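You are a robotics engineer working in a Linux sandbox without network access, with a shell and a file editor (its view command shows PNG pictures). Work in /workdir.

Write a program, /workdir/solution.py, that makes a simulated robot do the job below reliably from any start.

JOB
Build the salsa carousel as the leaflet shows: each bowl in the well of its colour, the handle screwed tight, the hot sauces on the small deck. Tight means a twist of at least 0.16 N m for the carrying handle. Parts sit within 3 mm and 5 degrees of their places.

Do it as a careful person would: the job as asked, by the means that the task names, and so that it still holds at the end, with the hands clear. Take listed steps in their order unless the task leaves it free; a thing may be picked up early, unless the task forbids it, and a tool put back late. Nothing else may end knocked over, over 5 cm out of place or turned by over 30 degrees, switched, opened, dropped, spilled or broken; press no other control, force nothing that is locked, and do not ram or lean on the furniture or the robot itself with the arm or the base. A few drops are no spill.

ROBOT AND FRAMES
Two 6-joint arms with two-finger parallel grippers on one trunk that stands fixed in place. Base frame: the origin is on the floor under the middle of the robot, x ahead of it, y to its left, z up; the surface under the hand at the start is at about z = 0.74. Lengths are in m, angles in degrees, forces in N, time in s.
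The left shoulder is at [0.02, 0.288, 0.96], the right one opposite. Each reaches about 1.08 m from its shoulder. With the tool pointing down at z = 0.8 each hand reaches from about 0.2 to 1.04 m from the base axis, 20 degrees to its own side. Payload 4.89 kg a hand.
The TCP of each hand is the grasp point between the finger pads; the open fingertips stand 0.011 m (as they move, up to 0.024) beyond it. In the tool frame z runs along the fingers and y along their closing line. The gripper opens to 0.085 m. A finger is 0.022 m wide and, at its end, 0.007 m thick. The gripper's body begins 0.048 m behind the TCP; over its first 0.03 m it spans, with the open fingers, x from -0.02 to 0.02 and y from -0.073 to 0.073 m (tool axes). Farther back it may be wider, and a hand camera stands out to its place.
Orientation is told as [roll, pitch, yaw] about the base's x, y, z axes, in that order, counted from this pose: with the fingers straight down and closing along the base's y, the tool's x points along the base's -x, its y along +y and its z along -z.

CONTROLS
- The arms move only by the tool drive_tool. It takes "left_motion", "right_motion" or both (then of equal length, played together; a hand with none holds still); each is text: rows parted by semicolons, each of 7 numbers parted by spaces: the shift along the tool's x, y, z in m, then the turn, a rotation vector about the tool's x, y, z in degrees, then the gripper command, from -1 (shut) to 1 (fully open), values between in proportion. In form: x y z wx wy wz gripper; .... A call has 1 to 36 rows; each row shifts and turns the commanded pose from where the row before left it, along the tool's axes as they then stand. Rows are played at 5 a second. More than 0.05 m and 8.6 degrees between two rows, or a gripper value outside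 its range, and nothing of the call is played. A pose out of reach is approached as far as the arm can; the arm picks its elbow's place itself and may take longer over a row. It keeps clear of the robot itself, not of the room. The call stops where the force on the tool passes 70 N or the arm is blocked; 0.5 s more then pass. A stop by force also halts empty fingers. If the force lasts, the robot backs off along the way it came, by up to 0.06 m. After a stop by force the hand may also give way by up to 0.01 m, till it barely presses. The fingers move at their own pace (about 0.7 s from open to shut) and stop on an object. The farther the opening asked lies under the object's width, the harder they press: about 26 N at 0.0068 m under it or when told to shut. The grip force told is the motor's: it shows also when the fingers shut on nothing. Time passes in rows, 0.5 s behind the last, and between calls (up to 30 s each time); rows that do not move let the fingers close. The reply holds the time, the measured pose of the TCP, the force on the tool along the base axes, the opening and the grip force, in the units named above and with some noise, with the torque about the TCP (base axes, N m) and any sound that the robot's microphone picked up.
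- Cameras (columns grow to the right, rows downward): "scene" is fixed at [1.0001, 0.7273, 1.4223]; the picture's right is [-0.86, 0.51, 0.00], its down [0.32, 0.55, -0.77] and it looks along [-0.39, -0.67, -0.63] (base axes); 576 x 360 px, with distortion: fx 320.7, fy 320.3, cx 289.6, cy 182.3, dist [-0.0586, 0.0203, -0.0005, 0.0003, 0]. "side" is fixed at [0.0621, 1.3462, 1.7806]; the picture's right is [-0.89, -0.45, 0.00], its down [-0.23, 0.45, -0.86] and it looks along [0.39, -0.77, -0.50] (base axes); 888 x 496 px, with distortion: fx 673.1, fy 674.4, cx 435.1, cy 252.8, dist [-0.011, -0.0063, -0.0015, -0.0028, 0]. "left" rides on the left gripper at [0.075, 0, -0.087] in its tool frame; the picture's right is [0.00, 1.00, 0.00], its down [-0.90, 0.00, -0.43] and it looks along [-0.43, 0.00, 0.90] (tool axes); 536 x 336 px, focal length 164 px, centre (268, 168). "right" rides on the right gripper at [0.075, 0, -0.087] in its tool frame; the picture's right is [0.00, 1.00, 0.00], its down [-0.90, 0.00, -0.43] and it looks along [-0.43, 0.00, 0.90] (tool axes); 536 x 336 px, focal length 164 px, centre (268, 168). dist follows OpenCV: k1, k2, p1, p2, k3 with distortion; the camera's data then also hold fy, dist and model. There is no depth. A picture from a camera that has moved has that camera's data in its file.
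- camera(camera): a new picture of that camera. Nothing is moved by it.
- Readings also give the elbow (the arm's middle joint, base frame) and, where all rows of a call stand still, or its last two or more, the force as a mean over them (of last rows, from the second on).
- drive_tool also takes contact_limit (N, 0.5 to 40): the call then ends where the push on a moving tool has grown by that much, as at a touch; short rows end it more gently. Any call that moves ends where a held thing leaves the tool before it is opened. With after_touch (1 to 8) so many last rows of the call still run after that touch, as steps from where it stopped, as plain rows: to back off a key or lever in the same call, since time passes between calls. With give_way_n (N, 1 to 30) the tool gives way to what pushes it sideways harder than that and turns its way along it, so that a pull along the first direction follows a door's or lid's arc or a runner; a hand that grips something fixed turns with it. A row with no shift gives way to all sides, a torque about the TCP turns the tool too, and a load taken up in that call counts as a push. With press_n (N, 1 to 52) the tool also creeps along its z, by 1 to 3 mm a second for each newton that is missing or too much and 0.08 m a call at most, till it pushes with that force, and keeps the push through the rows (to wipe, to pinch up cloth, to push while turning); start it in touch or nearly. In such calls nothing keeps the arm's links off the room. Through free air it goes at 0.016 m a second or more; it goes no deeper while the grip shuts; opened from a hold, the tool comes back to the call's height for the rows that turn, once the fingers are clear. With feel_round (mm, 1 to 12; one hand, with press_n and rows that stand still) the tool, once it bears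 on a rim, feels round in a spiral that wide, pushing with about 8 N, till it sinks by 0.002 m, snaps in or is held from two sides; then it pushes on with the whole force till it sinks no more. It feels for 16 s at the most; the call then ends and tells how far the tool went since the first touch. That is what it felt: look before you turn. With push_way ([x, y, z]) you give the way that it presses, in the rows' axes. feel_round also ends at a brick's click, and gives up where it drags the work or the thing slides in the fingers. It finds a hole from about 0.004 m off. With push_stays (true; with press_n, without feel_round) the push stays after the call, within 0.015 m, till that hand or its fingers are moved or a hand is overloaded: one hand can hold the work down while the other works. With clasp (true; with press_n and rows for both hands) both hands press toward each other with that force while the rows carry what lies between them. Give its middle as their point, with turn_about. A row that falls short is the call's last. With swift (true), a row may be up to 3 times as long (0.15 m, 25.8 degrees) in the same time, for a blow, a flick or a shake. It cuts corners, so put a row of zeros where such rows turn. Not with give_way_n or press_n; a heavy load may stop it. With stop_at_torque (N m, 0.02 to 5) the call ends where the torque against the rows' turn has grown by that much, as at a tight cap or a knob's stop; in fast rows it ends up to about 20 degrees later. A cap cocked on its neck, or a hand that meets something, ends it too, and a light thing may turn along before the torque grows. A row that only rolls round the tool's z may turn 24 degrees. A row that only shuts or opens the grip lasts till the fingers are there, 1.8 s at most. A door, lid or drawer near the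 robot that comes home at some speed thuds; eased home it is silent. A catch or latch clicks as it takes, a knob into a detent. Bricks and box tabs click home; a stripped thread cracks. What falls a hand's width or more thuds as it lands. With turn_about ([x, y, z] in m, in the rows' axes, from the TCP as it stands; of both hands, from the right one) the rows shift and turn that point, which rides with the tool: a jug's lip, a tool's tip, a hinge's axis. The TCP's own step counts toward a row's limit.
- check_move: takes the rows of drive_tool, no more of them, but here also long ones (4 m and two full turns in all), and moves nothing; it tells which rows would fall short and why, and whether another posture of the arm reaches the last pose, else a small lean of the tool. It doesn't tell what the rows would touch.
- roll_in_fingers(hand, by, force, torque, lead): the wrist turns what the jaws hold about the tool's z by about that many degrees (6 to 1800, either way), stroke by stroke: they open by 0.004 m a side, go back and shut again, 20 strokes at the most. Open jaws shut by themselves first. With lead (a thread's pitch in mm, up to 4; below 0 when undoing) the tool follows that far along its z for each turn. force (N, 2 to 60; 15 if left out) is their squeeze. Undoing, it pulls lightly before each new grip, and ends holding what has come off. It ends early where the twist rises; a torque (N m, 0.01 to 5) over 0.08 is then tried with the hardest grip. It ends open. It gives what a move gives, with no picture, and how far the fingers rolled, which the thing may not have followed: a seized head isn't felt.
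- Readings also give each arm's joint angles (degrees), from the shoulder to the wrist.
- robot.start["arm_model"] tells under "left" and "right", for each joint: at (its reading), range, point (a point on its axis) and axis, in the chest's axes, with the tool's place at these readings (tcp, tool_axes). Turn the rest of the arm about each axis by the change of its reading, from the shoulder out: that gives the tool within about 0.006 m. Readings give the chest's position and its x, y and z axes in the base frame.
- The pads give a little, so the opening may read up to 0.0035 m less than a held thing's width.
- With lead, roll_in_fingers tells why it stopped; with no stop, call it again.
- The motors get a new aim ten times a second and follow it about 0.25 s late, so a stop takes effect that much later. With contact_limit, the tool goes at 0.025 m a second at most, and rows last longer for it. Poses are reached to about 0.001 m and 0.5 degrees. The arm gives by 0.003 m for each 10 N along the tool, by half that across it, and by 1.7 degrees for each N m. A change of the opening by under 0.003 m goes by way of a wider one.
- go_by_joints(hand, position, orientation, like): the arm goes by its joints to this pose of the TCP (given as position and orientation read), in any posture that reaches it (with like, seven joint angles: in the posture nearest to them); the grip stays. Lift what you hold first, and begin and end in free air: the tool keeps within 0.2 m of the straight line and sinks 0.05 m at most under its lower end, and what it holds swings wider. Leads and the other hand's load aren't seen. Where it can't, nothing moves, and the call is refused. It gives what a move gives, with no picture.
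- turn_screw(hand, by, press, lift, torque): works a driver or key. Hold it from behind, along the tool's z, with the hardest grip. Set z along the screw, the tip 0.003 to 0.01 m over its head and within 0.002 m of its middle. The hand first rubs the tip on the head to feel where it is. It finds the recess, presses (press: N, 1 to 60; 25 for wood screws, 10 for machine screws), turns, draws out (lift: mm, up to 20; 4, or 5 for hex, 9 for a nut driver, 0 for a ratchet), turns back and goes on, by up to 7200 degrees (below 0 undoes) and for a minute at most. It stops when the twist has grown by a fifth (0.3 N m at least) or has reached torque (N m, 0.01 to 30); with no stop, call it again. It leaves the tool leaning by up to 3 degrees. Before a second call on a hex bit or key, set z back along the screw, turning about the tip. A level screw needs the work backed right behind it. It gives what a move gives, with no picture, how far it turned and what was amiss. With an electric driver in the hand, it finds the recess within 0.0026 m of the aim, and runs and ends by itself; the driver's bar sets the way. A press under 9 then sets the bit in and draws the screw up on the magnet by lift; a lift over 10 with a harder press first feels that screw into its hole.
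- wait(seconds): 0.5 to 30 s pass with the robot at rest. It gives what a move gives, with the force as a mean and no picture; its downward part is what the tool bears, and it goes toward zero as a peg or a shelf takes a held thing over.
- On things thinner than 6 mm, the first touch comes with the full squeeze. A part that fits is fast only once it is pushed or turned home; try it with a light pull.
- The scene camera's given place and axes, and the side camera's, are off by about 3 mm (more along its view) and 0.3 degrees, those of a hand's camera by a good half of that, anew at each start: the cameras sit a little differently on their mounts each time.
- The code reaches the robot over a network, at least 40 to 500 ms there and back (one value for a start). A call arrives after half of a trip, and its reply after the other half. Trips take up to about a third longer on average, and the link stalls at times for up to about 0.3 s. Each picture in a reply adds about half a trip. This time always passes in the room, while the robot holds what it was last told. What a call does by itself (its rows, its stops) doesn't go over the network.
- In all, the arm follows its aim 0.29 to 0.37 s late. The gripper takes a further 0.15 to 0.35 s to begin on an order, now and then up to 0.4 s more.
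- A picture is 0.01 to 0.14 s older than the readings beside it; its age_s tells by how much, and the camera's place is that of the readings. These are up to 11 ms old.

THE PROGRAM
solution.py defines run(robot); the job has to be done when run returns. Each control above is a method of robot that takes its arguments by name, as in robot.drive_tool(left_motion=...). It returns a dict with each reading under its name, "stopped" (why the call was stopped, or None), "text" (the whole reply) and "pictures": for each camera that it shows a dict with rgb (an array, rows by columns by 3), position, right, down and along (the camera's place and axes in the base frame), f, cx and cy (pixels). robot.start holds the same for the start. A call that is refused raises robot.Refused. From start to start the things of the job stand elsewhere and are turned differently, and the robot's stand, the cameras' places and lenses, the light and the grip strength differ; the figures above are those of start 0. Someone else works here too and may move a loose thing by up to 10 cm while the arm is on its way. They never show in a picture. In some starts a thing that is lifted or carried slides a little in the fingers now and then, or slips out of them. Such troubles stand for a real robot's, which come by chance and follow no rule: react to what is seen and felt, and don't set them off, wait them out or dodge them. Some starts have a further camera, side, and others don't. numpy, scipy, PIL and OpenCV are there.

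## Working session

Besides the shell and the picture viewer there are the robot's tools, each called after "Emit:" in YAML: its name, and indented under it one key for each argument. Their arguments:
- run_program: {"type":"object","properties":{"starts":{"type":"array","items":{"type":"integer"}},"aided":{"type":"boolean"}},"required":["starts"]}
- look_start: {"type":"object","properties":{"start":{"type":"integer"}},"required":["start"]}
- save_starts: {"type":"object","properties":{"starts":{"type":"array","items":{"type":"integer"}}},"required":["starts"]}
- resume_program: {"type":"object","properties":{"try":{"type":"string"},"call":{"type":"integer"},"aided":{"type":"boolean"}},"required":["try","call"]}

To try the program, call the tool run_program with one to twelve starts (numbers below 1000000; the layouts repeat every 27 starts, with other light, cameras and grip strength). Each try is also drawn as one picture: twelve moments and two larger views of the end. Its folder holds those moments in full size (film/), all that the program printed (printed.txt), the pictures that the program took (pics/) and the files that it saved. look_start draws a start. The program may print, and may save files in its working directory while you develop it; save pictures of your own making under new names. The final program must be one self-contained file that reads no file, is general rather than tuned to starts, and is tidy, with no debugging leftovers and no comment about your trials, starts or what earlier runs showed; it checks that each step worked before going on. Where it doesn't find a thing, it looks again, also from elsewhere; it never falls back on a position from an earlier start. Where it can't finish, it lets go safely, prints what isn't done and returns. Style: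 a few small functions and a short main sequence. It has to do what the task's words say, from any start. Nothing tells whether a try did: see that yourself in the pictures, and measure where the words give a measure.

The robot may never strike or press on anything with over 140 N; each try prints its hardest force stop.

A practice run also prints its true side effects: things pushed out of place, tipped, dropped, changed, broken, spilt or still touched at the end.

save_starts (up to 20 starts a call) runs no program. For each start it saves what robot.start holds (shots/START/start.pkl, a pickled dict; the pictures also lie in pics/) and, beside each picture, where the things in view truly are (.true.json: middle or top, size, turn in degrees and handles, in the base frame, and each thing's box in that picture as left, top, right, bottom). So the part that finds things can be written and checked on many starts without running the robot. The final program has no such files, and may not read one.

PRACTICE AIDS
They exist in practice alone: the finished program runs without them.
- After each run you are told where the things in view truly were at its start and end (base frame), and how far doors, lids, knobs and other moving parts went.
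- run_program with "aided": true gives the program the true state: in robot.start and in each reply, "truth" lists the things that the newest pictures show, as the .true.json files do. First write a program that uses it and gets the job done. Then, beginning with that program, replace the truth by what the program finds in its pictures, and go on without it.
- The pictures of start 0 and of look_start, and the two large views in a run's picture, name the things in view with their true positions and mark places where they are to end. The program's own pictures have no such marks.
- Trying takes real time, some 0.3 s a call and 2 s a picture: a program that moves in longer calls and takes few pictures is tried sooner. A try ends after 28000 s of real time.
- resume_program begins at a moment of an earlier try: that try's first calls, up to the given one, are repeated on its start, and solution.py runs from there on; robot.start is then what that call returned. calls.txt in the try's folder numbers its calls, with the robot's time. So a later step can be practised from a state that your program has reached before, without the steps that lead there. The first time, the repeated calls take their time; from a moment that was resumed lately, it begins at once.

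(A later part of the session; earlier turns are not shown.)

Emit:
run_program:
  starts: [1034,1009,1010,1011,1012,1013,1014,1015,1016]

```text
start 1034: the program ran to its end; ended at 1075 s after 561 calls; force stops 0; side effects: none; picture: runs/023_start1034/film.png
truly, at the start (base frame, m): carousel foot middle [0.773, -0.131, 0.823], turned 169.0 degrees; bearing ring middle [0.909, -0.448, 0.745], turned 30.0 degrees; large deck middle [0.754, 0.1, 0.768], turned 87.0 degrees; spacer tube middle [0.643, -0.324, 0.775], turned 173.0 degrees; small deck middle [0.793, -0.33, 0.767], turned -90.0 degrees; red salsa bowl middle [0.612, -0.423, 0.768], turned -79.0 degrees; green salsa bowl middle [0.602, -0.568, 0.763], turned 74.0 degrees; yellow salsa bowl middle [0.793, -0.485, 0.768], turned -41.0 degrees; blue salsa bowl middle [0.859, -0.575, 0.758], turned -67.0 degrees; hot sauce bottle middle [0.515, 0.046, 0.788], turned 11.0 degrees; hot sauce bottle middle [0.63, 0.374, 0.755], turned -178.0 degrees; hot sauce bottle middle [0.642, -0.056, 0.788], turned -82.0 degrees; carrying handle middle [0.522, -0.432, 0.788], turned 2.0 degrees; bowl board middle [0.713, -0.4, 0.75], turned -90.0 degrees; deck board middle [0.713, 0.19, 0.745], turned -90.0 degrees
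truly, at the end (base frame, m): carousel foot middle [0.773, -0.131, 0.823], turned 169.0 degrees; bearing ring middle [0.773, -0.132, 0.769], turned 25.0 degrees; large deck middle [0.774, -0.131, 0.792], turned 75.0 degrees; spacer tube middle [0.773, -0.131, 0.835], turned 144.0 degrees; small deck middle [0.773, -0.131, 0.877], turned -90.0 degrees; red salsa bowl middle [0.813, -0.198, 0.8], turned -109.0 degrees; green salsa bowl middle [0.841, -0.092, 0.8], turned 108.0 degrees; yellow salsa bowl middle [0.736, -0.065, 0.8], turned -42.0 degrees; blue salsa bowl middle [0.707, -0.17, 0.8], turned -22.0 degrees; hot sauce bottle middle [0.731, -0.132, 0.913], turned 25.0 degrees; hot sauce bottle middle [0.795, -0.094, 0.913], turned 69.0 degrees; hot sauce bottle middle [0.795, -0.168, 0.913], turned 69.0 degrees; carrying handle middle [0.773, -0.131, 0.943], turned 77.0 degrees
The carousel is built.

start 1009: the program ran to its end; ended at 1888 s after 857 calls; force stops 0; side effects: none; picture: runs/023_start1009/film.png
truly, at the start (base frame, m): carousel foot middle [0.71, -0.002, 0.823], turned -89.0 degrees; bearing ring middle [0.606, -0.364, 0.755], turned 33.0 degrees; large deck middle [0.756, 0.307, 0.768], turned 3.0 degrees; spacer tube middle [0.854, -0.099, 0.765], turned -49.0 degrees; small deck middle [0.793, -0.23, 0.767], turned -90.0 degrees; red salsa bowl middle [0.666, -0.229, 0.768], turned -97.0 degrees; green salsa bowl middle [0.769, -0.473, 0.758], turned -2.0 degrees; yellow salsa bowl middle [0.542, -0.107, 0.758], turned -83.0 degrees; blue salsa bowl middle [0.54, -0.009, 0.758], turned -19.0 degrees; hot sauce bottle middle [0.606, 0.282, 0.798], turned 122.0 degrees; hot sauce bottle middle [0.637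, 0.149, 0.788], turned -125.0 degrees; hot sauce bottle middle [0.573, 0.106, 0.754], turned 7.0 degrees; carrying handle middle [0.904, -0.339, 0.788], turned -160.0 degrees; bowl board middle [0.713, -0.3, 0.75], turned -90.0 degrees; deck board middle [0.706, 0.305, 0.745], turned -87.0 degrees
truly, at the end (base frame, m): carousel foot middle [0.791, -0.024, 0.823], turned -87.0 degrees; bearing ring middle [0.791, -0.024, 0.769], turned 93.0 degrees; large deck middle [0.791, -0.023, 0.792], turned -2.0 degrees; spacer tube middle [0.791, -0.024, 0.835], turned -64.0 degrees; small deck middle [0.792, -0.024, 0.877], turned -84.0 degrees; red salsa bowl middle [0.735, -0.075, 0.8], turned -99.0 degrees; green salsa bowl middle [0.842, -0.08, 0.8], turned 75.0 degrees; yellow salsa bowl middle [0.848, 0.03, 0.8], turned -84.0 degrees; blue salsa bowl middle [0.739, 0.032, 0.8], turned -22.0 degrees; hot sauce bottle middle [0.808, 0.015, 0.913], turned -145.0 degrees; hot sauce bottle middle [0.816, -0.058, 0.913], turned -42.0 degrees; hot sauce bottle middle [0.75, -0.028, 0.913], turned 81.0 degrees; carrying handle middle [0.791, -0.024, 0.943], turned -160.0 degrees
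Trying again: the hand met something on its way to the green bowl.
Trying again: no way was found to take the green bowl to its place.
Trying again: no way was found to take the green bowl to its place.
Trying again: no way was found to take the green bowl to its place.
Trying again: no way was found to take the green bowl to its place.
Trying again: no way was found to take the green bowl to its place.
Trying again: no way was found to take the green bowl to its place.
Trying again: no way was found to take the green bowl to its place.
Trying again: no way was found to take the green bowl to its place.
Trying again: no way was found to take the green bowl to its place.
Trying again: no way was found to take the green bowl to its place.
Trying again: no way was found to take the green bowl to its place.
Stopped, as all tries with the green bowl have failed. Not done: the last check.

start 1010: the program ran to its end; ended at 1234 s after 567 calls; force stops 0; side effects: none; picture: runs/023_start1010/film.png
truly, at the start (base frame, m): carousel foot middle [0.643, 0.077, 0.823], turned 38.0 degrees; bearing ring middle [0.747, -0.323, 0.755], turned 177.0 degrees; large deck middle [0.706, 0.353, 0.768], turned -2.0 degrees; spacer tube middle [0.795, -0.416, 0.765], turned -8.0 degrees; small deck middle [0.717, -0.139, 0.767], turned -156.0 degrees; red salsa bowl middle [0.481, -0.013, 0.758], turned -172.0 degrees; green salsa bowl middle [0.577, -0.444, 0.758], turned -164.0 degrees; yellow salsa bowl middle [0.569, -0.11, 0.768], turned -82.0 degrees; blue salsa bowl middle [0.473, -0.181, 0.763], turned -57.0 degrees; hot sauce bottle middle [0.54, 0.271, 0.798], turned 108.0 degrees; hot sauce bottle middle [0.494, 0.403, 0.798], turned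 -129.0 degrees; hot sauce bottle middle [0.463, 0.103, 0.788], turned 75.0 degrees; carrying handle middle [0.479, -0.346, 0.788], turned 82.0 degrees; bowl board middle [0.663, -0.25, 0.75], turned -90.0 degrees; deck board middle [0.656, 0.355, 0.745], turned -92.0 degrees; carousel leaflet middle [0.955, 0.099, 0.873], turned -89.0 degrees
truly, at the end (base frame, m): carousel foot middle [0.643, 0.077, 0.823], turned 37.0 degrees; bearing ring middle [0.643, 0.076, 0.769], turned -151.0 degrees; large deck middle [0.643, 0.076, 0.792], turned -15.0 degrees; spacer tube middle [0.643, 0.076, 0.835], turned 35.0 degrees; small deck middle [0.643, 0.077, 0.877], turned -100.0 degrees; red salsa bowl middle [0.577, 0.037, 0.8], turned -172.0 degrees; green salsa bowl middle [0.682, 0.009, 0.8], turned -24.0 degrees; yellow salsa bowl middle [0.711, 0.115, 0.8], turned -22.0 degrees; blue salsa bowl middle [0.606, 0.142, 0.8], turned -103.0 degrees; hot sauce bottle middle [0.601, 0.084, 0.913], turned 24.0 degrees; hot sauce bottle middle [0.671, 0.111, 0.913], turned -79.0 degrees; hot sauce bottle middle [0.657, 0.038, 0.913], turned 51.0 degrees; carrying handle middle [0.643, 0.077, 0.943], turned 156.0 degrees; bowl board middle [0.663, -0.25, 0.75], turned -90.0 degrees
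Trying again: the bearing ring or a thing near it isn't where it was.
The carousel is built.

start 1011: the program ran to its end; ended at 1333 s after 630 calls; force stops 0; side effects: none; picture: runs/023_start1011/film.png
truly, at the start (base frame, m): carousel foot middle [0.796, 0.031, 0.823], turned 79.0 degrees; bearing ring middle [0.725, -0.327, 0.755], turned -108.0 degrees; large deck middle [0.792, 0.362, 0.768], turned -103.0 degrees; spacer tube middle [0.871, -0.27, 0.775], turned 167.0 degrees; small deck middle [0.761, -0.168, 0.767], turned 16.0 degrees; red salsa bowl middle [0.779, -0.433, 0.758], turned 114.0 degrees; green salsa bowl middle [0.864, -0.426, 0.758], turned 18.0 degrees; yellow salsa bowl middle [0.621, -0.009, 0.758], turned 45.0 degrees; blue salsa bowl middle [0.564, -0.253, 0.764], turned 177.0 degrees; hot sauce bottle middle [0.749, 0.187, 0.788], turned 179.0 degrees; hot sauce bottle middle [0.612, 0.369, 0.798], turned -2.0 degrees; hot sauce bottle middle [0.609, 0.544, 0.754], turned -172.0 degrees; carrying handle middle [0.661, -0.458, 0.788], turned -44.0 degrees; bowl board middle [0.751, -0.254, 0.75], turned -86.0 degrees; deck board middle [0.763, 0.34, 0.745], turned -90.0 degrees
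truly, at the end (base frame, m): carousel foot middle [0.796, 0.031, 0.823], turned 79.0 degrees; bearing ring middle [0.796, 0.032, 0.769], turned -4.0 degrees; large deck middle [0.795, 0.032, 0.792], turned -119.0 degrees; spacer tube middle [0.795, 0.032, 0.835], turned 172.0 degrees; small deck middle [0.795, 0.031, 0.877], turned 28.0 degrees; red salsa bowl middle [0.774, 0.106, 0.8], turned -171.0 degrees; green salsa bowl middle [0.721, 0.011, 0.8], turned 34.0 degrees; yellow salsa bowl middle [0.816, -0.043, 0.8], turned 90.0 degrees; blue salsa bowl middle [0.868, 0.053, 0.8], turned -75.0 degrees; hot sauce bottle middle [0.816, -0.006, 0.913], turned -77.0 degrees; hot sauce bottle middle [0.753, 0.034, 0.913], turned -78.0 degrees; hot sauce bottle middle [0.817, 0.069, 0.913], turned 41.0 degrees; carrying handle middle [0.796, 0.031, 0.943], turned 30.0 degrees
Trying again: the large deck or a thing near it isn't where it was.
The carousel is built.

start 1012: the program ran to its end; ended at 1105 s after 643 calls; force stops 0; side effects: none; picture: runs/023_start1012/film.png
truly, at the start (base frame, m): carousel foot middle [0.848, 0.0, 0.823], turned -90.0 degrees; bearing ring middle [1.051, -0.402, 0.745], turned -83.0 degrees; large deck middle [0.886, 0.351, 0.768], turned 170.0 degrees; spacer tube middle [0.793, -0.466, 0.765], turned -12.0 degrees; small deck middle [0.889, -0.176, 0.767], turned 159.0 degrees; red salsa bowl middle [0.67, -0.406, 0.768], turned 102.0 degrees; green salsa bowl middle [0.864, -0.497, 0.758], turned -130.0 degrees; yellow salsa bowl middle [0.647, -0.139, 0.765], turned 108.0 degrees; blue salsa bowl middle [0.696, -0.502, 0.758], turned 47.0 degrees; hot sauce bottle middle [0.739, 0.11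, 0.788], turned 89.0 degrees; hot sauce bottle middle [0.805, 0.143, 0.788], turned -117.0 degrees; hot sauce bottle middle [0.665, 0.399, 0.798], turned 100.0 degrees; carrying handle middle [0.761, -0.345, 0.798], turned 104.0 degrees; deck board middle [0.813, 0.29, 0.745], turned -90.0 degrees
truly, at the end (base frame, m): carousel foot middle [0.785, -0.015, 0.823], turned -90.0 degrees; bearing ring middle [0.784, -0.014, 0.769], turned -53.0 degrees; large deck middle [0.785, -0.014, 0.792], turned 165.0 degrees; spacer tube middle [0.785, -0.015, 0.835], turned 14.0 degrees; small deck middle [0.785, -0.015, 0.877], turned 137.0 degrees; red salsa bowl middle [0.852, 0.025, 0.8], turned 131.0 degrees; green salsa bowl middle [0.746, 0.052, 0.8], turned -84.0 degrees; yellow salsa bowl middle [0.718, -0.055, 0.8], turned 94.0 degrees; blue salsa bowl middle [0.825, -0.082, 0.8], turned -178.0 degrees; hot sauce bottle middle [0.743, -0.004, 0.913], turned 80.0 degrees; hot sauce bottle middle [0.798, -0.055, 0.913], turned -54.0 degrees; hot sauce bottle middle [0.815, 0.016, 0.913], turned 116.0 degrees; carrying handle middle [0.785, -0.015, 0.944], turned 137.0 degrees
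Trying again: the bearing ring or a thing near it isn't where it was.
The carousel is built.

start 1013: the program ran to its end; ended at 1099 s after 594 calls; force stops 0; side effects: none; picture: runs/023_start1013/film.png
truly, at the start (base frame, m): carousel foot middle [0.739, 0.038, 0.823], turned 180.0 degrees; bearing ring middle [0.936, -0.411, 0.745], turned 10.0 degrees; large deck middle [0.756, 0.419, 0.768], turned 98.0 degrees; spacer tube middle [0.523, -0.317, 0.765], turned -67.0 degrees; small deck middle [0.798, -0.151, 0.767], turned 110.0 degrees; red salsa bowl middle [0.735, -0.291, 0.768], turned -26.0 degrees; green salsa bowl middle [0.599, -0.44, 0.758], turned -49.0 degrees; yellow salsa bowl middle [0.562, 0.1, 0.758], turned -95.0 degrees; blue salsa bowl middle [0.775, -0.435, 0.758], turned -69.0 degrees; hot sauce bottle middle [0.549, 0.413, 0.798], turned -102.0 degrees; hot sauce bottle middle [0.737, 0.265, 0.798], turned 102.0 degrees; hot sauce bottle middle [0.737, 0.161, 0.788], turned 83.0 degrees; carrying handle middle [0.615, -0.234, 0.798], turned -28.0 degrees; bowl board middle [0.713, -0.25, 0.75], turned -90.0 degrees; deck board middle [0.713, 0.34, 0.745], turned -90.0 degrees
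truly, at the end (base frame, m): carousel foot middle [0.738, 0.04, 0.823], turned 178.0 degrees; bearing ring middle [0.738, 0.04, 0.769], turned 23.0 degrees; large deck middle [0.739, 0.04, 0.792], turned 72.0 degrees; spacer tube middle [0.738, 0.039, 0.835], turned -9.0 degrees; small deck middle [0.738, 0.04, 0.877], turned 154.0 degrees; red salsa bowl middle [0.775, -0.03, 0.8], turned -59.0 degrees; green salsa bowl middle [0.808, 0.076, 0.8], turned -31.0 degrees; yellow salsa bowl middle [0.703, 0.109, 0.8], turned -82.0 degrees; blue salsa bowl middle [0.669, 0.005, 0.8], turned -43.0 degrees; hot sauce bottle middle [0.757, 0.077, 0.913], turned -37.0 degrees; hot sauce bottle middle [0.696, 0.037, 0.913], turned 61.0 degrees; hot sauce bottle middle [0.763, 0.005, 0.913], turned -139.0 degrees; carrying handle middle [0.738, 0.04, 0.944], turned 33.0 degrees
The carousel is built.

start 1014: the program ran to its end; ended at 1088 s after 631 calls; force stops 0; side effects: none; picture: runs/023_start1014/film.png
truly, at the start (base frame, m): carousel foot middle [0.698, -0.05, 0.823], turned -90.0 degrees; bearing ring middle [0.953, -0.416, 0.745], turned -80.0 degrees; large deck middle [0.705, 0.286, 0.768], turned 170.0 degrees; spacer tube middle [0.795, -0.329, 0.775], turned -9.0 degrees; small deck middle [0.716, -0.225, 0.767], turned -92.0 degrees; red salsa bowl middle [0.486, -0.497, 0.765], turned -172.0 degrees; green salsa bowl middle [0.546, -0.207, 0.768], turned -64.0 degrees; yellow salsa bowl middle [0.557, 0.057, 0.758], turned -95.0 degrees; blue salsa bowl middle [0.465, -0.362, 0.763], turned 139.0 degrees; hot sauce bottle middle [0.488, 0.403, 0.788], turned 65.0 degrees; hot sauce bottle middle [0.773, 0.071,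 0.788], turned -152.0 degrees; hot sauce bottle middle [0.584, -0.077, 0.788], turned 47.0 degrees; carrying handle middle [0.621, -0.533, 0.788], turned -136.0 degrees; bowl board middle [0.654, -0.34, 0.75], turned -91.0 degrees; deck board middle [0.663, 0.24, 0.745], turned -90.0 degrees
truly, at the end (base frame, m): carousel foot middle [0.697, -0.05, 0.823], turned -98.0 degrees; bearing ring middle [0.698, -0.05, 0.769], turned -100.0 degrees; large deck middle [0.697, -0.05, 0.792], turned 144.0 degrees; spacer tube middle [0.697, -0.05, 0.835], turned -17.0 degrees; small deck middle [0.698, -0.05, 0.877], turned -96.0 degrees; red salsa bowl middle [0.774, -0.038, 0.8], turned 22.0 degrees; green salsa bowl middle [0.686, 0.027, 0.8], turned -90.0 degrees; yellow salsa bowl middle [0.62, -0.061, 0.8], turned -102.0 degrees; blue salsa bowl middle [0.709, -0.127, 0.8], turned 69.0 degrees; hot sauce bottle middle [0.723, -0.015, 0.913], turned 119.0 degrees; hot sauce bottle middle [0.656, -0.046, 0.913], turned -37.0 degrees; hot sauce bottle middle [0.716, -0.089, 0.913], turned 160.0 degrees; carrying handle middle [0.697, -0.05, 0.944], turned -96.0 degrees; bowl board middle [0.654, -0.34, 0.75], turned -91.0 degrees
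The carousel is built.

start 1015: the program ran to its end; ended at 1241 s after 596 calls; force stops 0; side effects: none; picture: runs/023_start1015/film.png
truly, at the start (base frame, m): carousel foot middle [0.546, 0.015, 0.823], turned -143.0 degrees; bearing ring middle [0.572, -0.181, 0.755], turned 171.0 degrees; large deck middle [0.643, 0.371, 0.768], turned -177.0 degrees; spacer tube middle [0.524, -0.486, 0.765], turned 126.0 degrees; small deck middle [0.742, -0.291, 0.767], turned 0.0 degrees; red salsa bowl middle [0.625, -0.471, 0.763], turned -179.0 degrees; green salsa bowl middle [0.821, -0.424, 0.758], turned 13.0 degrees; yellow salsa bowl middle [0.735, -0.031, 0.758], turned -147.0 degrees; blue salsa bowl middle [0.511, -0.403, 0.768], turned 150.0 degrees; hot sauce bottle middle [0.549, 0.178, 0.798], turned 72.0 degrees; hot sauce bottle middle [0.457, 0.465, 0.788], turned -147.0 degrees; hot sauce bottle middle [0.699, 0.215, 0.798], turned 168.0 degrees; carrying handle middle [0.649, -0.404, 0.798], turned 128.0 degrees; deck board middle [0.613, 0.29, 0.745], turned -90.0 degrees; bowl board middle [0.613, -0.3, 0.75], turned -90.0 degrees; carousel leaflet middle [0.908, 0.028, 0.873], turned -89.0 degrees
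truly, at the end (base frame, m): carousel foot middle [0.545, 0.014, 0.823], turned -147.0 degrees; large deck middle [0.545, 0.014, 0.792], turned 178.0 degrees; spacer tube middle [0.544, 0.013, 0.835], turned 154.0 degrees; small deck middle [0.544, 0.014, 0.877], turned 27.0 degrees; red salsa bowl middle [0.602, 0.068, 0.8], turned -162.0 degrees; green salsa bowl middle [0.49, 0.07, 0.8], turned 12.0 degrees; yellow salsa bowl middle [0.489, -0.04, 0.8], turned -150.0 degrees; blue salsa bowl middle [0.598, -0.042, 0.8], turned -165.0 degrees; hot sauce bottle middle [0.563, -0.024, 0.913], turned -70.0 degrees; hot sauce bottle middle [0.569, 0.051, 0.913], turned -106.0 degrees; hot sauce bottle middle [0.502, 0.016, 0.913], turned 120.0 degrees; carrying handle middle [0.545, 0.014, 0.943], turned 139.0 degrees; bowl board middle [0.613, -0.3, 0.75], turned -90.0 degrees; deck board middle [0.613, 0.29, 0.745], turned -90.0 degrees
Trying again: the bearing ring slipped out of the fingers.
The carousel is built.

start 1016: the program ran to its end; ended at 1013 s after 525 calls; force stops 0; side effects: none; picture: runs/023_start1016/film.png
truly, at the start (base frame, m): carousel foot middle [0.765, -0.087, 0.823], turned -105.0 degrees; bearing ring middle [0.653, -0.628, 0.745], turned -88.0 degrees; large deck middle [0.783, 0.295, 0.768], turned -89.0 degrees; spacer tube middle [0.912, -0.354, 0.751], turned 79.0 degrees; small deck middle [0.781, -0.333, 0.767], turned -91.0 degrees; red salsa bowl middle [0.516, -0.343, 0.764], turned 48.0 degrees; green salsa bowl middle [0.567, -0.53, 0.768], turned -55.0 degrees; yellow salsa bowl middle [0.65, -0.287, 0.768], turned 74.0 degrees; blue salsa bowl middle [0.798, -0.537, 0.768], turned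 175.0 degrees; hot sauce bottle middle [0.552, -0.042, 0.788], turned -97.0 degrees; hot sauce bottle middle [0.829, 0.094, 0.798], turned -163.0 degrees; hot sauce bottle middle [0.573, 0.303, 0.798], turned 52.0 degrees; carrying handle middle [0.654, -0.469, 0.798], turned 138.0 degrees; deck board middle [0.705, 0.198, 0.745], turned -86.0 degrees; bowl board middle [0.7, -0.401, 0.75], turned -91.0 degrees; carousel leaflet middle [1.012, -0.059, 0.873], turned -88.0 degrees
truly, at the end (base frame, m): carousel foot middle [0.765, -0.087, 0.823], turned -105.0 degrees; bearing ring middle [0.765, -0.086, 0.769], turned 0.0 degrees; large deck middle [0.765, -0.087, 0.792], turned -118.0 degrees; spacer tube middle [0.764, -0.087, 0.835], turned -52.0 degrees; small deck middle [0.765, -0.087, 0.877], turned -90.0 degrees; red salsa bowl middle [0.742, -0.012, 0.8], turned -172.0 degrees; green salsa bowl middle [0.691, -0.108, 0.8], turned -63.0 degrees; yellow salsa bowl middle [0.787, -0.162, 0.8], turned 60.0 degrees; blue salsa bowl middle [0.837, -0.064, 0.8], turned -138.0 degrees; hot sauce bottle middle [0.786, -0.124, 0.913], turned -141.0 degrees; hot sauce bottle middle [0.724, -0.087, 0.913], turned -133.0 degrees; hot sauce bottle middle [0.787, -0.049, 0.913], turned 142.0 degrees; carrying handle middle [0.765, -0.087, 0.944], turned -174.0 degrees
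The carousel is built.
```

View /workdir/runs/023_start1009/film.png

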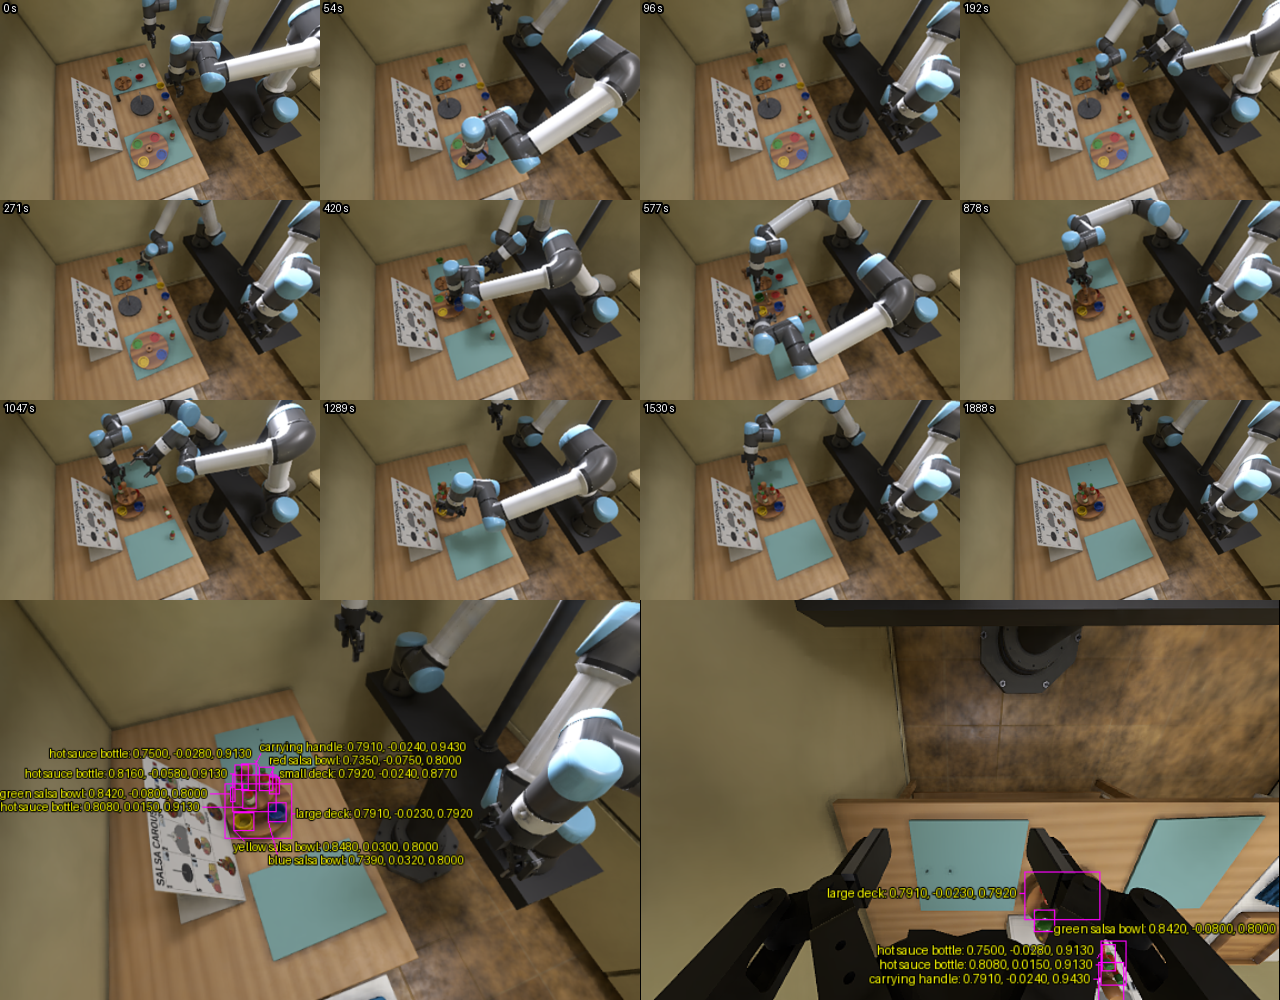

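```bash
cd /workdir && sed -n 95,304p src/10_shapes.py; ls runs/023_start1009/pics/*.png | wc -l; ls runs/023_start1009/pics/*.png | tail -40 | xargs -n1 basename | tr '\n' ' '; grep -n roll runs/023_start1009/calls.txt
```

```text
@lru_cache(None)
def spins(step):
    return np.array([frame(axes=turn("z", angle)) for angle in range(0, 360, step)])


# ---------------------------------------------------------------- the parts

@dataclass(eq=False)
class Kind:
    """A kind of part; all its measures are in mm."""
    name: str
    outline: list       # (radius, height), from the underside out, up and in again
    colours: list       # (colour, radius, height) of circles that show that colour from most sides
    grip: tuple         # width, and height of the fingers' lowest corner
    leans: tuple        # the angles from upright at which it may rest
    stripes: tuple = ()  # (radius, height) of printed borders
    wells: dict = field(default_factory=dict)  # name: bearing
    well_circle: float = 0
    well_outline: tuple = ()

    @cached_property
    def radius(self):
        return max(r for r, _ in self.outline) * MM

    @cached_property
    def height(self):
        return max(z for _, z in self.outline) * MM

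    @cached_property
    def bound(self):
        return np.hypot(self.radius, self.height / 2)

    @cached_property
    def distances(self):
        """Signed distance from the outline, on a half-millimetre grid with a border of 20 mm."""
        solid = np.zeros((int(self.height * 2000) + 81, int(self.radius * 2000) + 41), np.uint8)
        cv2.fillPoly(solid, [np.int32(np.array(self.outline) * 2 + (0, 40))], 1)
        outside, inside = (cv2.distanceTransform(s, cv2.DIST_L2, 5) for s in (1 - solid, solid))
        return (outside - np.maximum(inside - 1, 0)) / 2000

    def seat(self, well):
        return (compass(self.wells[well]) * self.well_circle + UP * self.well_outline[-1][1]) * MM


def bowl(colour):
    outline = [(0, 0), (19, 0), (21, 5), (27, 19), (28.6, 36.3), (26.2, 36.3), (24.2, 20), (17.5, 5.5), (0, 5.5)]
    return Kind(f"{colour} bowl", outline, [(colour, 21, 27)], (57, 16), (0, 20, 69, 180))


FOOT = Kind("foot", [(0, 0), (80, 0), (80, 19.5), (76, 24), (4.7, 24), (4.7, 152), (3.8, 153), (3.8, 167), (0, 167)],
            [("slate", 65, 20), ("slate", 30, 20)], (9.4, 35), (0,))
RING = Kind("bearing ring", [(5.5, 0), (25, 0), (25, 10), (5.5, 10), (5.5, 0)],
            [("white", 16, 10)], (50, 2), (0, 16))
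LARGE_DECK = Kind("large deck", [(5.5, 0), (110, 0), (109.5, 14), (20, 14), (20, 36), (5.5, 36), (5.5, 0)],
                  [("wood", 36, 14)], (40, 16.5), (0,), (), {"yellow": 45, "blue": 135, "red": 225, "green": 315},
                  78, ((30.3, 14.3), (23, 14), (0, 8)))
BOWLS = {colour: bowl(colour) for colour in ("blue", "yellow", "green", "red")}
SPACER = Kind("spacer tube", [(5.5, 0), (11.8, 0), (11.8, 49.7), (5.5, 49.7), (5.5, 0)],
              [("black", 6, 12), ("black", 6, 40)], (24, 22), (0, 90))
SMALL_DECK = Kind("small deck", [(5.5, 0), (65, 0), (65, 14), (12.5, 14), (12.5, 34), (5.5, 34), (5.5, 0)],
                  [("wood", 24, 14), ("wood", 56, 14)], (25, 16.5), (0,), (),
                  {"first": 30, "second": 150, "third": 270}, 43, ((16.5, 14), (0, 4.7)))
HANDLE = Kind("carrying handle", [(0, 0), (11.5, 0), (11.5, 16), (8.6, 25), (8.6, 66), (15.7, 74), (15.7, 91.5),
                                  (12, 96.3), (0, 96.3)], [("brown", 3, 35), ("brown", 8, 82)], (31.5, 68), (0, 87))
BOTTLE = Kind("hot sauce", [(0, 0), (14.5, 0), (15, 14), (14.7, 54), (12.5, 63), (6.5, 73), (6.2, 84), (8, 84),
                            (8, 96), (0, 96)], [("red", 9, 60), ("green", 3, 91)], (30, 30), (0, 90),
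              ((15, 16), (15, 21), (15, 47), (15, 52)))


@dataclass(eq=False)
class Part:
    """A part and its pose: the origin lies in the middle of its underside, z runs along its axis."""
    kind: Kind
    pose: np.ndarray = None
    found: bool = False
    built_in: bool = False
    failed_grasps: tuple = ()

    @property
    def base(self):
        return self.pose[:3, 3]

    @property
    def middle(self):
        return outward(self.pose, UP * self.kind.height / 2)

    def well(self, name):
        return Place(lambda: self.pose @ frame(self.kind.seat(name)))

    def swap_ends(self):
        """Counts a ring or tube, whose ends are alike, from its other end."""
        if self.kind in (RING, SPACER):
            self.pose = self.pose @ frame(UP * self.kind.height, turn("x", 180))

    def give_up(self, grasp):
        """Notes that a grasp failed; the part has to be looked for anew."""
        self.found, self.failed_grasps = False, (*self.failed_grasps, grasp)

    def distance(self, points):
        local, grid = inward(self.pose, points), self.kind.distances
        row, column = local[..., 2] * 2000 + 40.5, np.hypot(local[..., 0], local[..., 1]) * 2000 + 0.5
        near_row, near_column = np.clip(row, 0, grid.shape[0] - 1), np.minimum(column, grid.shape[1] - 1)
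        beyond = np.hypot(row - near_row, column - near_column) / 2000
        return grid[near_row.astype(int), near_column.astype(int)] + beyond


@dataclass
class Place:
    """Where a part is to go."""
    pose: callable          # gives the pose from what is known by now
    depth: float = 0.012    # how far above that the part first meets its guide
    spin_step: int = 15     # the part may be turned by multiples of this
    slack: float = 0.004    # how far beside that it may be seen when it sits well
    dead_ends: tuple = ()   # (hand, tilt of its grip) with which no route led there

    def holds(self, part, sunk=5 * MM):
        """Whether the part was seen upright in this place, or by so much deeper."""
        miss = part.base - self.pose()[:3, 3]
        return part.found and length(miss[:2]) < self.slack and -sunk < miss[2] < 2.7 * MM and lean(part.pose) < 5


@dataclass
class Box:
    """A block that spans its size from the pose's origin."""
    pose: np.ndarray
    size: tuple

    def distance(self, points):
        half = np.array(self.size) / 2
        beyond = abs(inward(self.pose, points) - half) - abs(half)
        return length(np.maximum(beyond, 0)) + np.minimum(beyond.max(-1), 0)


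def circle(radius, height):
    """Points on a circle round z, with their radial directions and their tangents."""
    radial = compass(np.linspace(0, 360, int(np.clip(radius / MM * 1.3, 12, 48)), endpoint=False))
    return radial * radius + UP * height, radial, np.cross(UP, radial)


def revolved_edges(outline, eye, stripes=()):
    """Yields (points, tangents) of the creases, stripes and silhouette that face the eye."""
    corners = np.array(outline) * MM
    ways = unit(np.diff(corners, axis=0))
    for (radius, height), before, after in zip(corners[1:], ways, ways[1:]):
        points, radial, tangents = circle(radius, height)
        one, other = (((radial * way[1] - UP * way[0]) * (eye - points)).sum(1) > 0 for way in (before, after))
        shown = one | other if before @ after < 0.65 else one ^ other
        yield points[shown], tangents[shown]
    for radius, height in np.reshape(stripes, (-1, 2)) * MM:
        points, radial, tangents = circle(radius, height)
        shown = (radial * unit(eye - points)).sum(1) > 0.3
        yield points[shown], tangents[shown]
    for start, end, way in zip(corners, corners[1:], ways):
        count = int(length(end - start) / 0.005 + 0.5)
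        if way[1] < 0.2 or not count:
            continue
        cosine = (start[0] + way[0] / way[1] * (eye[2] - start[1])) / max(length(eye[:2]), 1e-6)
        along = start + np.outer((np.arange(count) + 0.5) / count, end - start)
        for side in (-1, 1) if abs(cosine) < 0.95 else ():
            radial = compass(bearing(eye) + side * np.degrees(np.arccos(cosine)))
            yield along @ np.array([radial, UP]), np.tile(radial * way[0] + UP * way[1], (count, 1))


def edges(part, eye):
    """Points and tangents, in the part's frame, of the edges that it shows to an eye."""
    kind, eye = part.kind, inward(part.pose, eye)
    found = list(revolved_edges(kind.outline, eye, kind.stripes))
    for well in kind.wells:
        middle = kind.seat(well) * (1, 1, 0)
        for radius, height in kind.well_outline[:-1]:
            points, _, tangents = circle(radius * MM, height * MM)
            found.append((points + middle, tangents))
    return tuple(np.concatenate(column) for column in zip(*found))


def patches(part):
    """Yields (colour, points) for the part's coloured areas."""
    for colour, radius, height in part.kind.colours:
        yield colour, outward(part.pose, circle(radius * MM, height * MM)[0][::2])
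    for colour in part.kind.wells.keys() & BOWLS.keys():
        yield colour, outward(part.pose, part.kind.seat(colour) + circle(0.012, 0.003)[0][::3])


def shell(part):
    """Points all over the part's surface."""
    corners = np.array(part.kind.outline) * MM
    rings = [np.linspace(a, b, int(length(b - a) / 0.015) + 1, endpoint=False) for a, b in zip(corners, corners[1:])]
    return outward(part.pose, np.concatenate([circle(*ring)[0] for ring in np.concatenate(rings)]))


def sketch(*parts):
    """Forty points of each part's surface."""
    return np.concatenate([points[np.linspace(0, len(points) - 1, 40, dtype=int)] for points in map(shell, parts)])


def hidden(points, eye, parts):
    """Which of the points lie behind one of the parts, seen from the eye."""
    rays, blocked = unit(eye - points), np.zeros(len(points), bool)
    for part in parts:
        nearest = np.clip(((part.middle - points) * rays).sum(1), 0, length(eye - points))[:, None]
        near = length(points + nearest * rays - part.middle) < part.kind.bound
        if near.any():
            entry = np.maximum(nearest[near] - part.kind.bound, 0)
            steps = entry + RAY_STEPS[RAY_STEPS < 2 * part.kind.bound, None, None]
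            blocked[near] |= (part.distance(points[near] + steps * rays[near]) < -0.7 * MM).any(0)
    return blocked


167
623_right.png 629_left.png 631_left.png 644_right.png 647_right.png 648_left.png 663_left.png 664_right.png 669_left.png 672_left.png 675_left.png 680_right.png 683_right.png 686_right.png 689_right.png 698_right.png 701_right.png 704_right.png 707_right.png 712_left.png 715_left.png 718_left.png 722_left.png 725_left.png 728_left.png 731_left.png 734_left.png 737_left.png 740_left.png 745_right.png 748_right.png 751_right.png 754_right.png 757_right.png 760_right.png 763_right.png 766_right.png 770_right.png 773_right.png 776_right.png 492:492 878.4 s roll_in_fingers
493:493 942.2 s roll_in_fingers
494:494 977.5 s roll_in_fingers
```

```bash
cd /workdir && cat src/30_views.py; sed -n '/^class Scene/,$p' src/40_search.py
```

```text
# ---------------------------------------------------------------- pictures

# Brightness, red over green and blue over green, as logarithms counted from the table's wood; then the spread.
TONES = {"wood": (-0.08, 0.1, -0.05, 0.2), "brown": (-0.16, 0.1, -0.15, 0.27), "white": (0.14, -0.23, 0.35, 0.25),
         "slate": (-0.13, -0.21, 0.35, 0.35), "black": (-0.5, -0.13, 0.2, 0.5), "board": (0.04, -0.47, 0.33, 0.25),
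         "red": (-0.3, 0.9, 0.12, 0.8), "green": (-0.2, -0.8, -0.55, 0.85), "yellow": (-0.15, -0.04, -1.35, 1.1),
         "blue": (-0.25, -0.6, 0.97, 0.65)}


class View:
    """A hand camera's picture, with the robot's balls as they stood when it was taken."""

    def __init__(self, picture, camera, balls):
        axes = Rotation.from_matrix(np.array([picture[way] for way in ("right", "down", "along")]).T)
        self.given_pose = frame(picture["position"], axes.as_matrix())
        self.rgb, self.camera, self.balls = np.asarray(picture["rgb"], np.uint8), camera, balls
        self.focal, self.centre = picture["f"], np.array([picture["cx"], picture["cy"]]) - 0.5

    @property
    def pose(self):
        return self.given_pose @ self.camera.mount

    @property
    def eye(self):
        return self.pose[:3, 3]

    def blurred(self, sigma):
        return cv2.GaussianBlur(np.float32(self.rgb), (0, 0), sigma)

    @lru_cache(10)
    def slopes(self):
        """The picture's slopes along its columns and rows, raised where it is dark."""
        smooth = self.blurred(0.6)
        light = np.float32(length(cv2.blur(smooth, (9, 9))) / length(self.camera.table_colour)).clip(0.35, 1)[..., None]
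        return [cv2.Scharr(smooth, -1, *order, scale=1 / 32) / light ** 0.8 for order in ((1, 0), (0, 1))]

    def project(self, points):
        local = inward(self.pose, points)
        return local[..., :2] / np.maximum(local[..., 2:], 0.005) * self.focal + self.centre

    def rays(self, pixels):
        return unit(np.insert((pixels - self.centre) / self.focal, 2, 1, axis=-1))

    def shows(self, points):
        inside = (abs(self.project(points) - self.centre) < self.centre - 3).all(-1)
        inside[inside] = ~behind_balls(points[inside], self.eye, self.balls)
        return inside

    @cached_property
    def worth(self):
        """For each pixel: 0 where it shows the robot, else the more the steeper it looks down."""
        rows, columns = self.rgb.shape[:2]
        pixels = np.stack(np.meshgrid(np.arange(1.5, columns, 4), np.arange(1.5, rows, 4)), -1)
        rays = self.rays(pixels) @ self.pose[:3, :3].T
        worth = np.clip(-rays[..., 2], 0, 1) ** 6 * ~behind_balls(self.eye + rays, self.eye, self.balls)
        return cv2.resize(cv2.erode(np.float32(worth), None, borderValue=0), (columns, rows))

    def tones(self, rgb):
        mix = np.float32([[0.11, 0.11, 0.11], [1, -1, 0], [0, -1, 1]])
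        return np.log(rgb / np.float32(self.camera.table_colour) / np.float32(1.1) + np.float32(0.09)) @ mix.T


@dataclass(eq=False)
class Camera:
    """How a hand camera sits off its given place, and the colour in which it shows the table."""
    mount: np.ndarray = field(default_factory=frame)
    table_colour: tuple = (150, 120, 80)


def behind_balls(points, eye, balls):
    rays, centres = np.float32(unit(points - eye)), np.float32(balls[:, :3] - eye)
    along = rays @ centres.T
    grazing = np.sqrt(np.maximum(length(centres) ** 2 - (balls[:, 3] + MM) ** 2, 1e-6))
    return ((along > np.float32(grazing)) & (along < length(points - eye)[..., None])).any(-1)


def sample(image, pixels):
    return cv2.remap(image, np.float32(pixels), None, cv2.INTER_CUBIC, borderMode=cv2.BORDER_REPLICATE)


def likeness(tones, colour):
    typical = np.float32(TONES[colour])
    return np.maximum(1 - (length(tones - typical[:3]) / typical[3]) ** 2, 0)


def nudge(step):
    return frame(step[:3], Rotation.from_rotvec(step[3:]).as_matrix())


def matched_rays(views):
    """Rows of (view number, ray, other view's number, its ray) for features that two views share."""
    sift, found, rows = cv2.SIFT_create(contrastThreshold=0.015, enable_precise_upscale=True), [], []
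    for number, view in enumerate(views):
        spots, looks = sift.detectAndCompute(cv2.cvtColor(view.rgb, cv2.COLOR_RGB2GRAY), np.uint8(view.worth > 0))
        if len(spots) > 1:
            found.append((np.insert(view.rays(cv2.KeyPoint_convert(spots)), 0, number, axis=1), looks))
    for (rays, looks), (other_rays, other_looks) in itertools.combinations(found, 2):
        rows += [np.r_[rays[best.queryIdx], other_rays[best.trainIdx]]
                 for best, second in cv2.BFMatcher().knnMatch(looks, other_looks, k=2)
                 if best.distance < 0.75 * second.distance]
    return np.reshape(rows, (-1, 2, 4))


def table_colour(views, table):
    spots = outward(table.pose, np.mgrid[0.02:0.5:0.02, 0.1:1.2:0.02, :1].reshape(3, -1).T)
    seen = [(view, spots[view.shows(spots) & (length(spots - view.eye) < 0.45)]) for view in views]
    rgb = np.concatenate([sample(view.rgb, view.project(near)[None])[0] for view, near in seen if len(near)])
    return np.median(rgb[(rgb[:, 0] > 1.12 * rgb[:, 1]) & (rgb[:, 1] > 1.12 * rgb[:, 2])], 0)


def calibrate(cameras, views, table):
    """Takes the table's colour in each camera, and sets the mounts so that the rays to one feature meet."""
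    def misses(steps, pairs):
        for camera, step in zip(cameras, steps.reshape(-1, 6) * 0.003):
            camera.mount = nudge(step)
        poses = np.array([view.pose for view in views])[pairs[..., 0].astype(int)]
        one, other = np.einsum("nkij,nkj->kni", poses[..., :3, :3], pairs[..., 1:])
        baseline = poses[:, 1, :3, 3] - poses[:, 0, :3, 3]
        spread = np.hypot(length(np.cross(baseline, one)), length(np.cross(baseline, other)))
        return (np.cross(one, other) * baseline).sum(1) / (spread + 1e-4) / 0.002

    for camera in cameras:
        camera.table_colour = table_colour([view for view in views if view.camera is camera], table)
    start, pairs = np.zeros(6 * len(cameras)), matched_rays(views)
    pairs = pairs[abs(misses(start, pairs)) < 10]
    best = least_squares(lambda steps: np.r_[misses(steps, pairs), steps / 2], start, loss="cauchy")
    misses(best.x, pairs)


# ---------------------------------------------------------------- fitting a part to pictures

FREE, RESTING = (10, 10, 10, 20, 20, 20), (10, 10, 0.05, 0.05, 0.05, 20)


def edge_search(part, view, others, blur):
    """Looks across each of the part's visible edges for edges in the picture, within a few blurs (mm).

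    Gives their offsets in blurs, their strengths (0 to 1) and how each offset changes with the part's pose.
    """
    points, tangents = edges(part, view.eye)
    points, tangents = outward(part.pose, points), tangents @ part.pose[:3, :3].T
    seen = view.shows(points)
    seen[seen] = ~hidden(points[seen], view.eye, [part, *others])
    points, tangents, steps = points[seen], tangents[seen], np.linspace(-4, 4, 21 + int(8 * blur))
    if not seen.any():
        return np.zeros((0, len(steps) - 2)), np.zeros((0, len(steps) - 2)), np.zeros((0, 6))
    pixels, scale = view.project(points), max(0.7, blur * MM * view.focal / length(view.eye - part.middle))
    normals = unit(view.project(points + tangents * 1e-4) - pixels) @ [[0, 1], [-1, 0]]
    by_x, by_y = (sample(slope, pixels[:, None] + scale * steps[:, None] * normals[:, None]) for slope in view.slopes())
    cosine, sine = normals.T[..., None, None]
    across, along = length(by_x * cosine + by_y * sine), length(by_y * cosine - by_x * sine)
    before, here, after = across[:, :-2], across[:, 1:-1], across[:, 2:]
    contrast = np.maximum(here - 1.5 * along[:, 1:-1], 0) * ((here > before) & (here >= after))
    strengths = contrast ** 2 / (contrast ** 2 + (0.02 * length(view.camera.table_colour)) ** 2)
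    between = np.clip((after - before) / np.maximum(2 * here - before - after, 1e-6), -1, 1) / 2
    by_shift = ((view.project(points + 1e-5 * np.eye(3)[:, None]) - pixels) * normals).sum(-1).T / 1e-5
    motion = np.c_[by_shift, np.cross(points - part.middle, by_shift)] / scale
    return steps[1:-1] + between * (steps[1] - steps[0]), strengths, motion


def fit(part, views, others, blurs, play):
    """The part, moved until its edges lie on those in the pictures, within a play of so many mm and degrees."""
    stiffness, moved = np.diag(1 / np.r_[np.multiply(play[:3], MM), np.radians(play[3:])] ** 2), np.zeros(6)
    for blur in blurs:
        found = [edge_search(part, view, others, blur) for view in views]
        offsets, strengths, motion = (np.concatenate(column) for column in zip(*found))
        step = np.zeros(6)
        for _ in range(10):
            pulls = strengths * np.exp(-(offsets - (motion @ step)[:, None]) ** 2 / 2)
            pulls /= 4 * (pulls.sum(1, keepdims=True) + 0.3)
            step = np.linalg.solve(motion.T * pulls.sum(1) @ motion + stiffness,
                                   motion.T @ (pulls * offsets).sum(1) - stiffness @ moved)
        moved += step
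        part = replace(part, pose=frame(part.middle) @ nudge(step) @ frame(-part.middle) @ part.pose)
    return part


def support(part, views, others):
    """The share of the part's visible edges that the pictures confirm."""
    found = [edge_search(part, view, others, 1.2) for view in views]
    offsets, strengths, _ = (np.concatenate(column) for column in zip(*found))
    return (strengths * np.exp(-offsets ** 2 / 3)).max(1).sum() / (len(offsets) + 3)


def best_fit(guesses, views, others, play=FREE):
    """The best confirmed fit from these guesses, and its support; a coarse fit has to beat the fine ones."""
    def best(blurs):
        fits = [fit(guess, views, others, blurs, play) for guess in guesses]
        return max(((part, support(part, views, others)) for part in fits), key=lambda scored: scored[1])

    return plainer(best((2, 1, 0.5)), best((7, 4, 2, 1, 0.5)), 0.02)


def plainer(plain, other, handicap=0.06):
    return plain if plain[1] + handicap > other[1] else other


def colour_support(part, views, others):
    scores = []
    for colour, points in patches(part):
        seen = [(view, points[view.shows(points) & ~hidden(points, view.eye, others)]) for view in views]
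        tones = [view.tones(sample(view.rgb, view.project(spots)[None])[0]) for view, spots in seen if len(spots)]
        scores += [likeness(np.concatenate(tones), colour).mean()] if tones else []
    return np.mean(scores) if scores else 0.0


def good_views(part, views, others):
    """The views, eight at most, that show much of the part from close by."""
    points = shell(part)[::7]
    shares = [(view.shows(points) & ~hidden(points, view.eye, others)).mean() for view in views]
    worth = [(share > 0.35) * share / length(view.eye - part.middle) ** 2 for view, share in zip(views, shares)]
    return [views[number] for number in np.argsort(worth)[::-1][:8] if worth[number] > 2.5]


class Scene:
    """What is known of the table and the things on it."""

    def __init__(self):
        self.foot, self.large_deck, self.small_deck = Part(FOOT, built_in=True), Part(LARGE_DECK), Part(SMALL_DECK)
        self.ring, self.spacer, self.handle = Part(RING), Part(SPACER), Part(HANDLE)
        self.bowls = {colour: Part(kind) for colour, kind in BOWLS.items()}
        self.bottles = [Part(BOTTLE) for _ in SMALL_DECK.wells]
        self.parts = [self.foot, self.large_deck, self.small_deck, *self.bowls.values(), *self.bottles,
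                      self.handle, self.spacer, self.ring]
        self.table, self.boards, self.obstacles = None, [], []

    def map_furniture(self, mosaic):
        table = next(mosaic.peaks([frame(UP * TABLE)], table_pattern))
        leaning = [frame(UP * TABLE, turn("yz", (-63, spin))) for spin in range(-12, 13, 2)]
        leaflet = next(mosaic.peaks(leaning, leaflet_pattern))
        self.table, self.boards = Box(table, (*TABLE_SIZE, -TABLE)), list(mosaic.boards())
        wall = Box(shifted(table, (-1, 0, -1)), (3, -1, 3))
        window = Box(shifted(table, (-1, 0, 0.53)), (1.17, 0.05, 1))
        next_counter = Box(shifted(table, (0, TABLE_SIZE[1] + 0.025, 0)), (1, 1, 0.08))
        self.obstacles = [wall, window, next_counter, Box(leaflet, (*LEAFLET_SIZE, -0.3))]
        for board in sorted(self.boards, key=lambda board: board.pose[1, 3])[:1]:
            self.obstacles += [Box(board.pose @ frame(peg), (0, 0, 0.005)) for peg in PEGS + board.size / 2]

    def others(self, *left_out):
        return [part for part in self.parts if part.found and part not in left_out]

    @property
    def top_plate(self):
        return next((part for part in (self.small_deck, self.large_deck, self.foot) if part.built_in), None)

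    def put(self, part, pose):
        """Notes a part's pose; all that is built in moves with the carousel's top plate."""
        if part is self.top_plate and part.pose is not None:
            step = pose @ np.linalg.inv(part.pose) if part is self.large_deck else frame(pose[:3, 3] - part.base)
            for other in self.parts:
                other.pose = step @ other.pose if other.built_in else other.pose
        part.pose = pose

    def from_edge(self, points):
        return points[..., 0] - self.table.pose[0, 3]

    def floor_distance(self, points):
        return np.min([points[..., 2] - TABLE, *(board.distance(points) for board in self.boards)], 0)

    def distance(self, points, *left_out):
        """From the points to the nearest obstacle or part; exact up to 0.06 m."""
        gaps = np.min([obstacle.distance(points) - 0.008 for obstacle in self.obstacles], 0)
        for part in self.others(*left_out):
            near = length(points - part.middle) < part.kind.bound + 0.1
            gaps[near] = np.minimum(gaps[near], part.distance(points[near]))
        return gaps

    def can_rest(self, part, slack):
        """Whether the part is over the table, touches something and sticks in nothing."""
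        points, things = shell(part), (self.table, *self.boards, *self.obstacles, *self.others())
        gap = min(thing.distance(points).min() for thing in things)
        twin = any(length(other.middle - part.middle) < 0.018 for other in self.others(self.foot))
        over_table = self.table.distance(part.middle * (1, 1, 0) + UP * TABLE) < slack
        return over_table and not twin and -slack < gap < slack + BOARD

    def sightings(self, mosaic, kind, tip, floors):
        """Yields (score, pose) for the likeliest places of such a part at about this lean."""
        others = self.others()
        peaks = mosaic.peaks(list(resting_poses(kind, tip, floors)), partial(part_pattern, kind))
        seeds = (Part(kind, pose) for pose in itertools.islice(peaks, 100))
        for seed in itertools.islice((seed for seed in seeds if self.can_rest(seed, 0.012)), 6):
            views = good_views(seed, mosaic.views, others)
            if len(views) > 1 and colour_support(seed, views, others) > 0.1:
                fitted, score = settled_fit(seed, views, others, floors)
                if self.can_rest(fitted, 0.004):
                    yield score * min(colour_support(fitted, views, others) / 0.25, 1), fitted.pose

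    def search(self, mosaic, thorough=False):
        """Finds the missing parts that the pictures show; if thorough, also aslant or on top of others."""
        for part in (part for part in self.parts if not part.found):
            kind, others, best = part.kind, self.others(), (0.45, None)
            ways = [(tip, GROUND) for tip in kind.leans]
            ways += itertools.product(ANY_LEAN, (GROUND, PERCHES)) if thorough else []
            for seen in (seen for way in ways for seen in self.sightings(mosaic, replace(kind, wells={}), *way)):
                best = max(best, seen, key=lambda seen: seen[0])
                if best[0] > 0.6:
                    break
            if best[1] is not None:
                self.put(part, line_up_wells(Part(kind, best[1]), mosaic.views, others))
                part.found = True

    def measure(self, part, views, may_tip=True):
        """Fits a resting part to new pictures; it goes missing if they should show it and don't."""
        others = self.others(part)
        views = good_views(part, views, others)
        if views:
            sights = unit(np.array([view.eye for view in views]) - part.middle)
            fitted, score = best_fit([part], views, others, RESTING)
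            if may_tip and (sights @ sights.T).min() < 0.9:
                fitted, score = plainer((fitted, score), best_fit([part], views, others), 0.08)
            part.found = score > min(0.26 + 30 * length(fitted.middle - part.middle), 0.5)
            self.put(part, fitted.pose if part.found else part.pose)
        return bool(views) and part.found

    def confirm(self, views, around, *left_out):
        """Checks that the loose parts near a point are still there."""
        for part in self.others(*left_out):
            if not part.built_in and length((part.middle - around)[:2]) < 0.2 + part.kind.radius:
                seen = good_views(part, views, self.others(part))
                if seen and support(part, seen, self.others(part)) < 0.3:
                    self.measure(part, seen)

    def measure_carousel(self, views):
        if self.top_plate:
            self.measure(self.top_plate, views, may_tip=False)

    def on_rod(self, height, spin=0, spin_step=15):
        def pose():
            return frame(self.foot.base + UP * height, turn("z", spin))

        return Place(pose, FOOT.height - height, spin_step, slack=0.009)

    def sidestep(self, part):
        """The level step that takes a part out from under the decks, if it is under one."""
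        steps = [np.zeros(3)]
        for deck in (deck for deck in (self.large_deck, self.small_deck) if deck.built_in):
            points = shell(part) - deck.base
            overlap = deck.kind.radius + 0.008 - length(points[points[:, 2] < -0.005, :2]).min(initial=1)
            steps.append(unit(points.mean(0) * (1, 1, 0)) * max(overlap, 0))
        return max(steps, key=length)

    def ground(self, radius):
        """Spots on the table's near half that have level ground all round."""
        spots = outward(self.table.pose, np.mgrid[radius:0.4:0.01, 0.2:1.1:0.01, :1].reshape(3, -1).T)
        on_board = (self.floor_distance(spots[:, None] + circle(radius, BOARD / 2)[0]) < 0).mean(1)
        return (spots + np.outer(on_board, UP * BOARD))[on_board % 1 == 0]

    def free_spots(self, part, radius):
        """Yields empty spots away from the carousel, the handiest first."""
        spots = self.ground(radius + 0.012)
        room = np.min([self.distance(spots + UP * height, part) for height in (0.005, 0.03)], 0) - radius
        costs = length(spots - part.base) / 2 - 6 * np.minimum(room, 0.06) + abs(self.from_edge(spots) - BRINK)
        costs[(room < 0.015) | (length(spots - self.foot.base) < LARGE_DECK.radius + radius + 0.04)] = np.inf
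        for _ in range(18):
            if np.isfinite(costs.min()):
                spot = spots[costs.argmin()]
                costs[length(spots - spot) < 0.1] = np.inf
                yield spot
```

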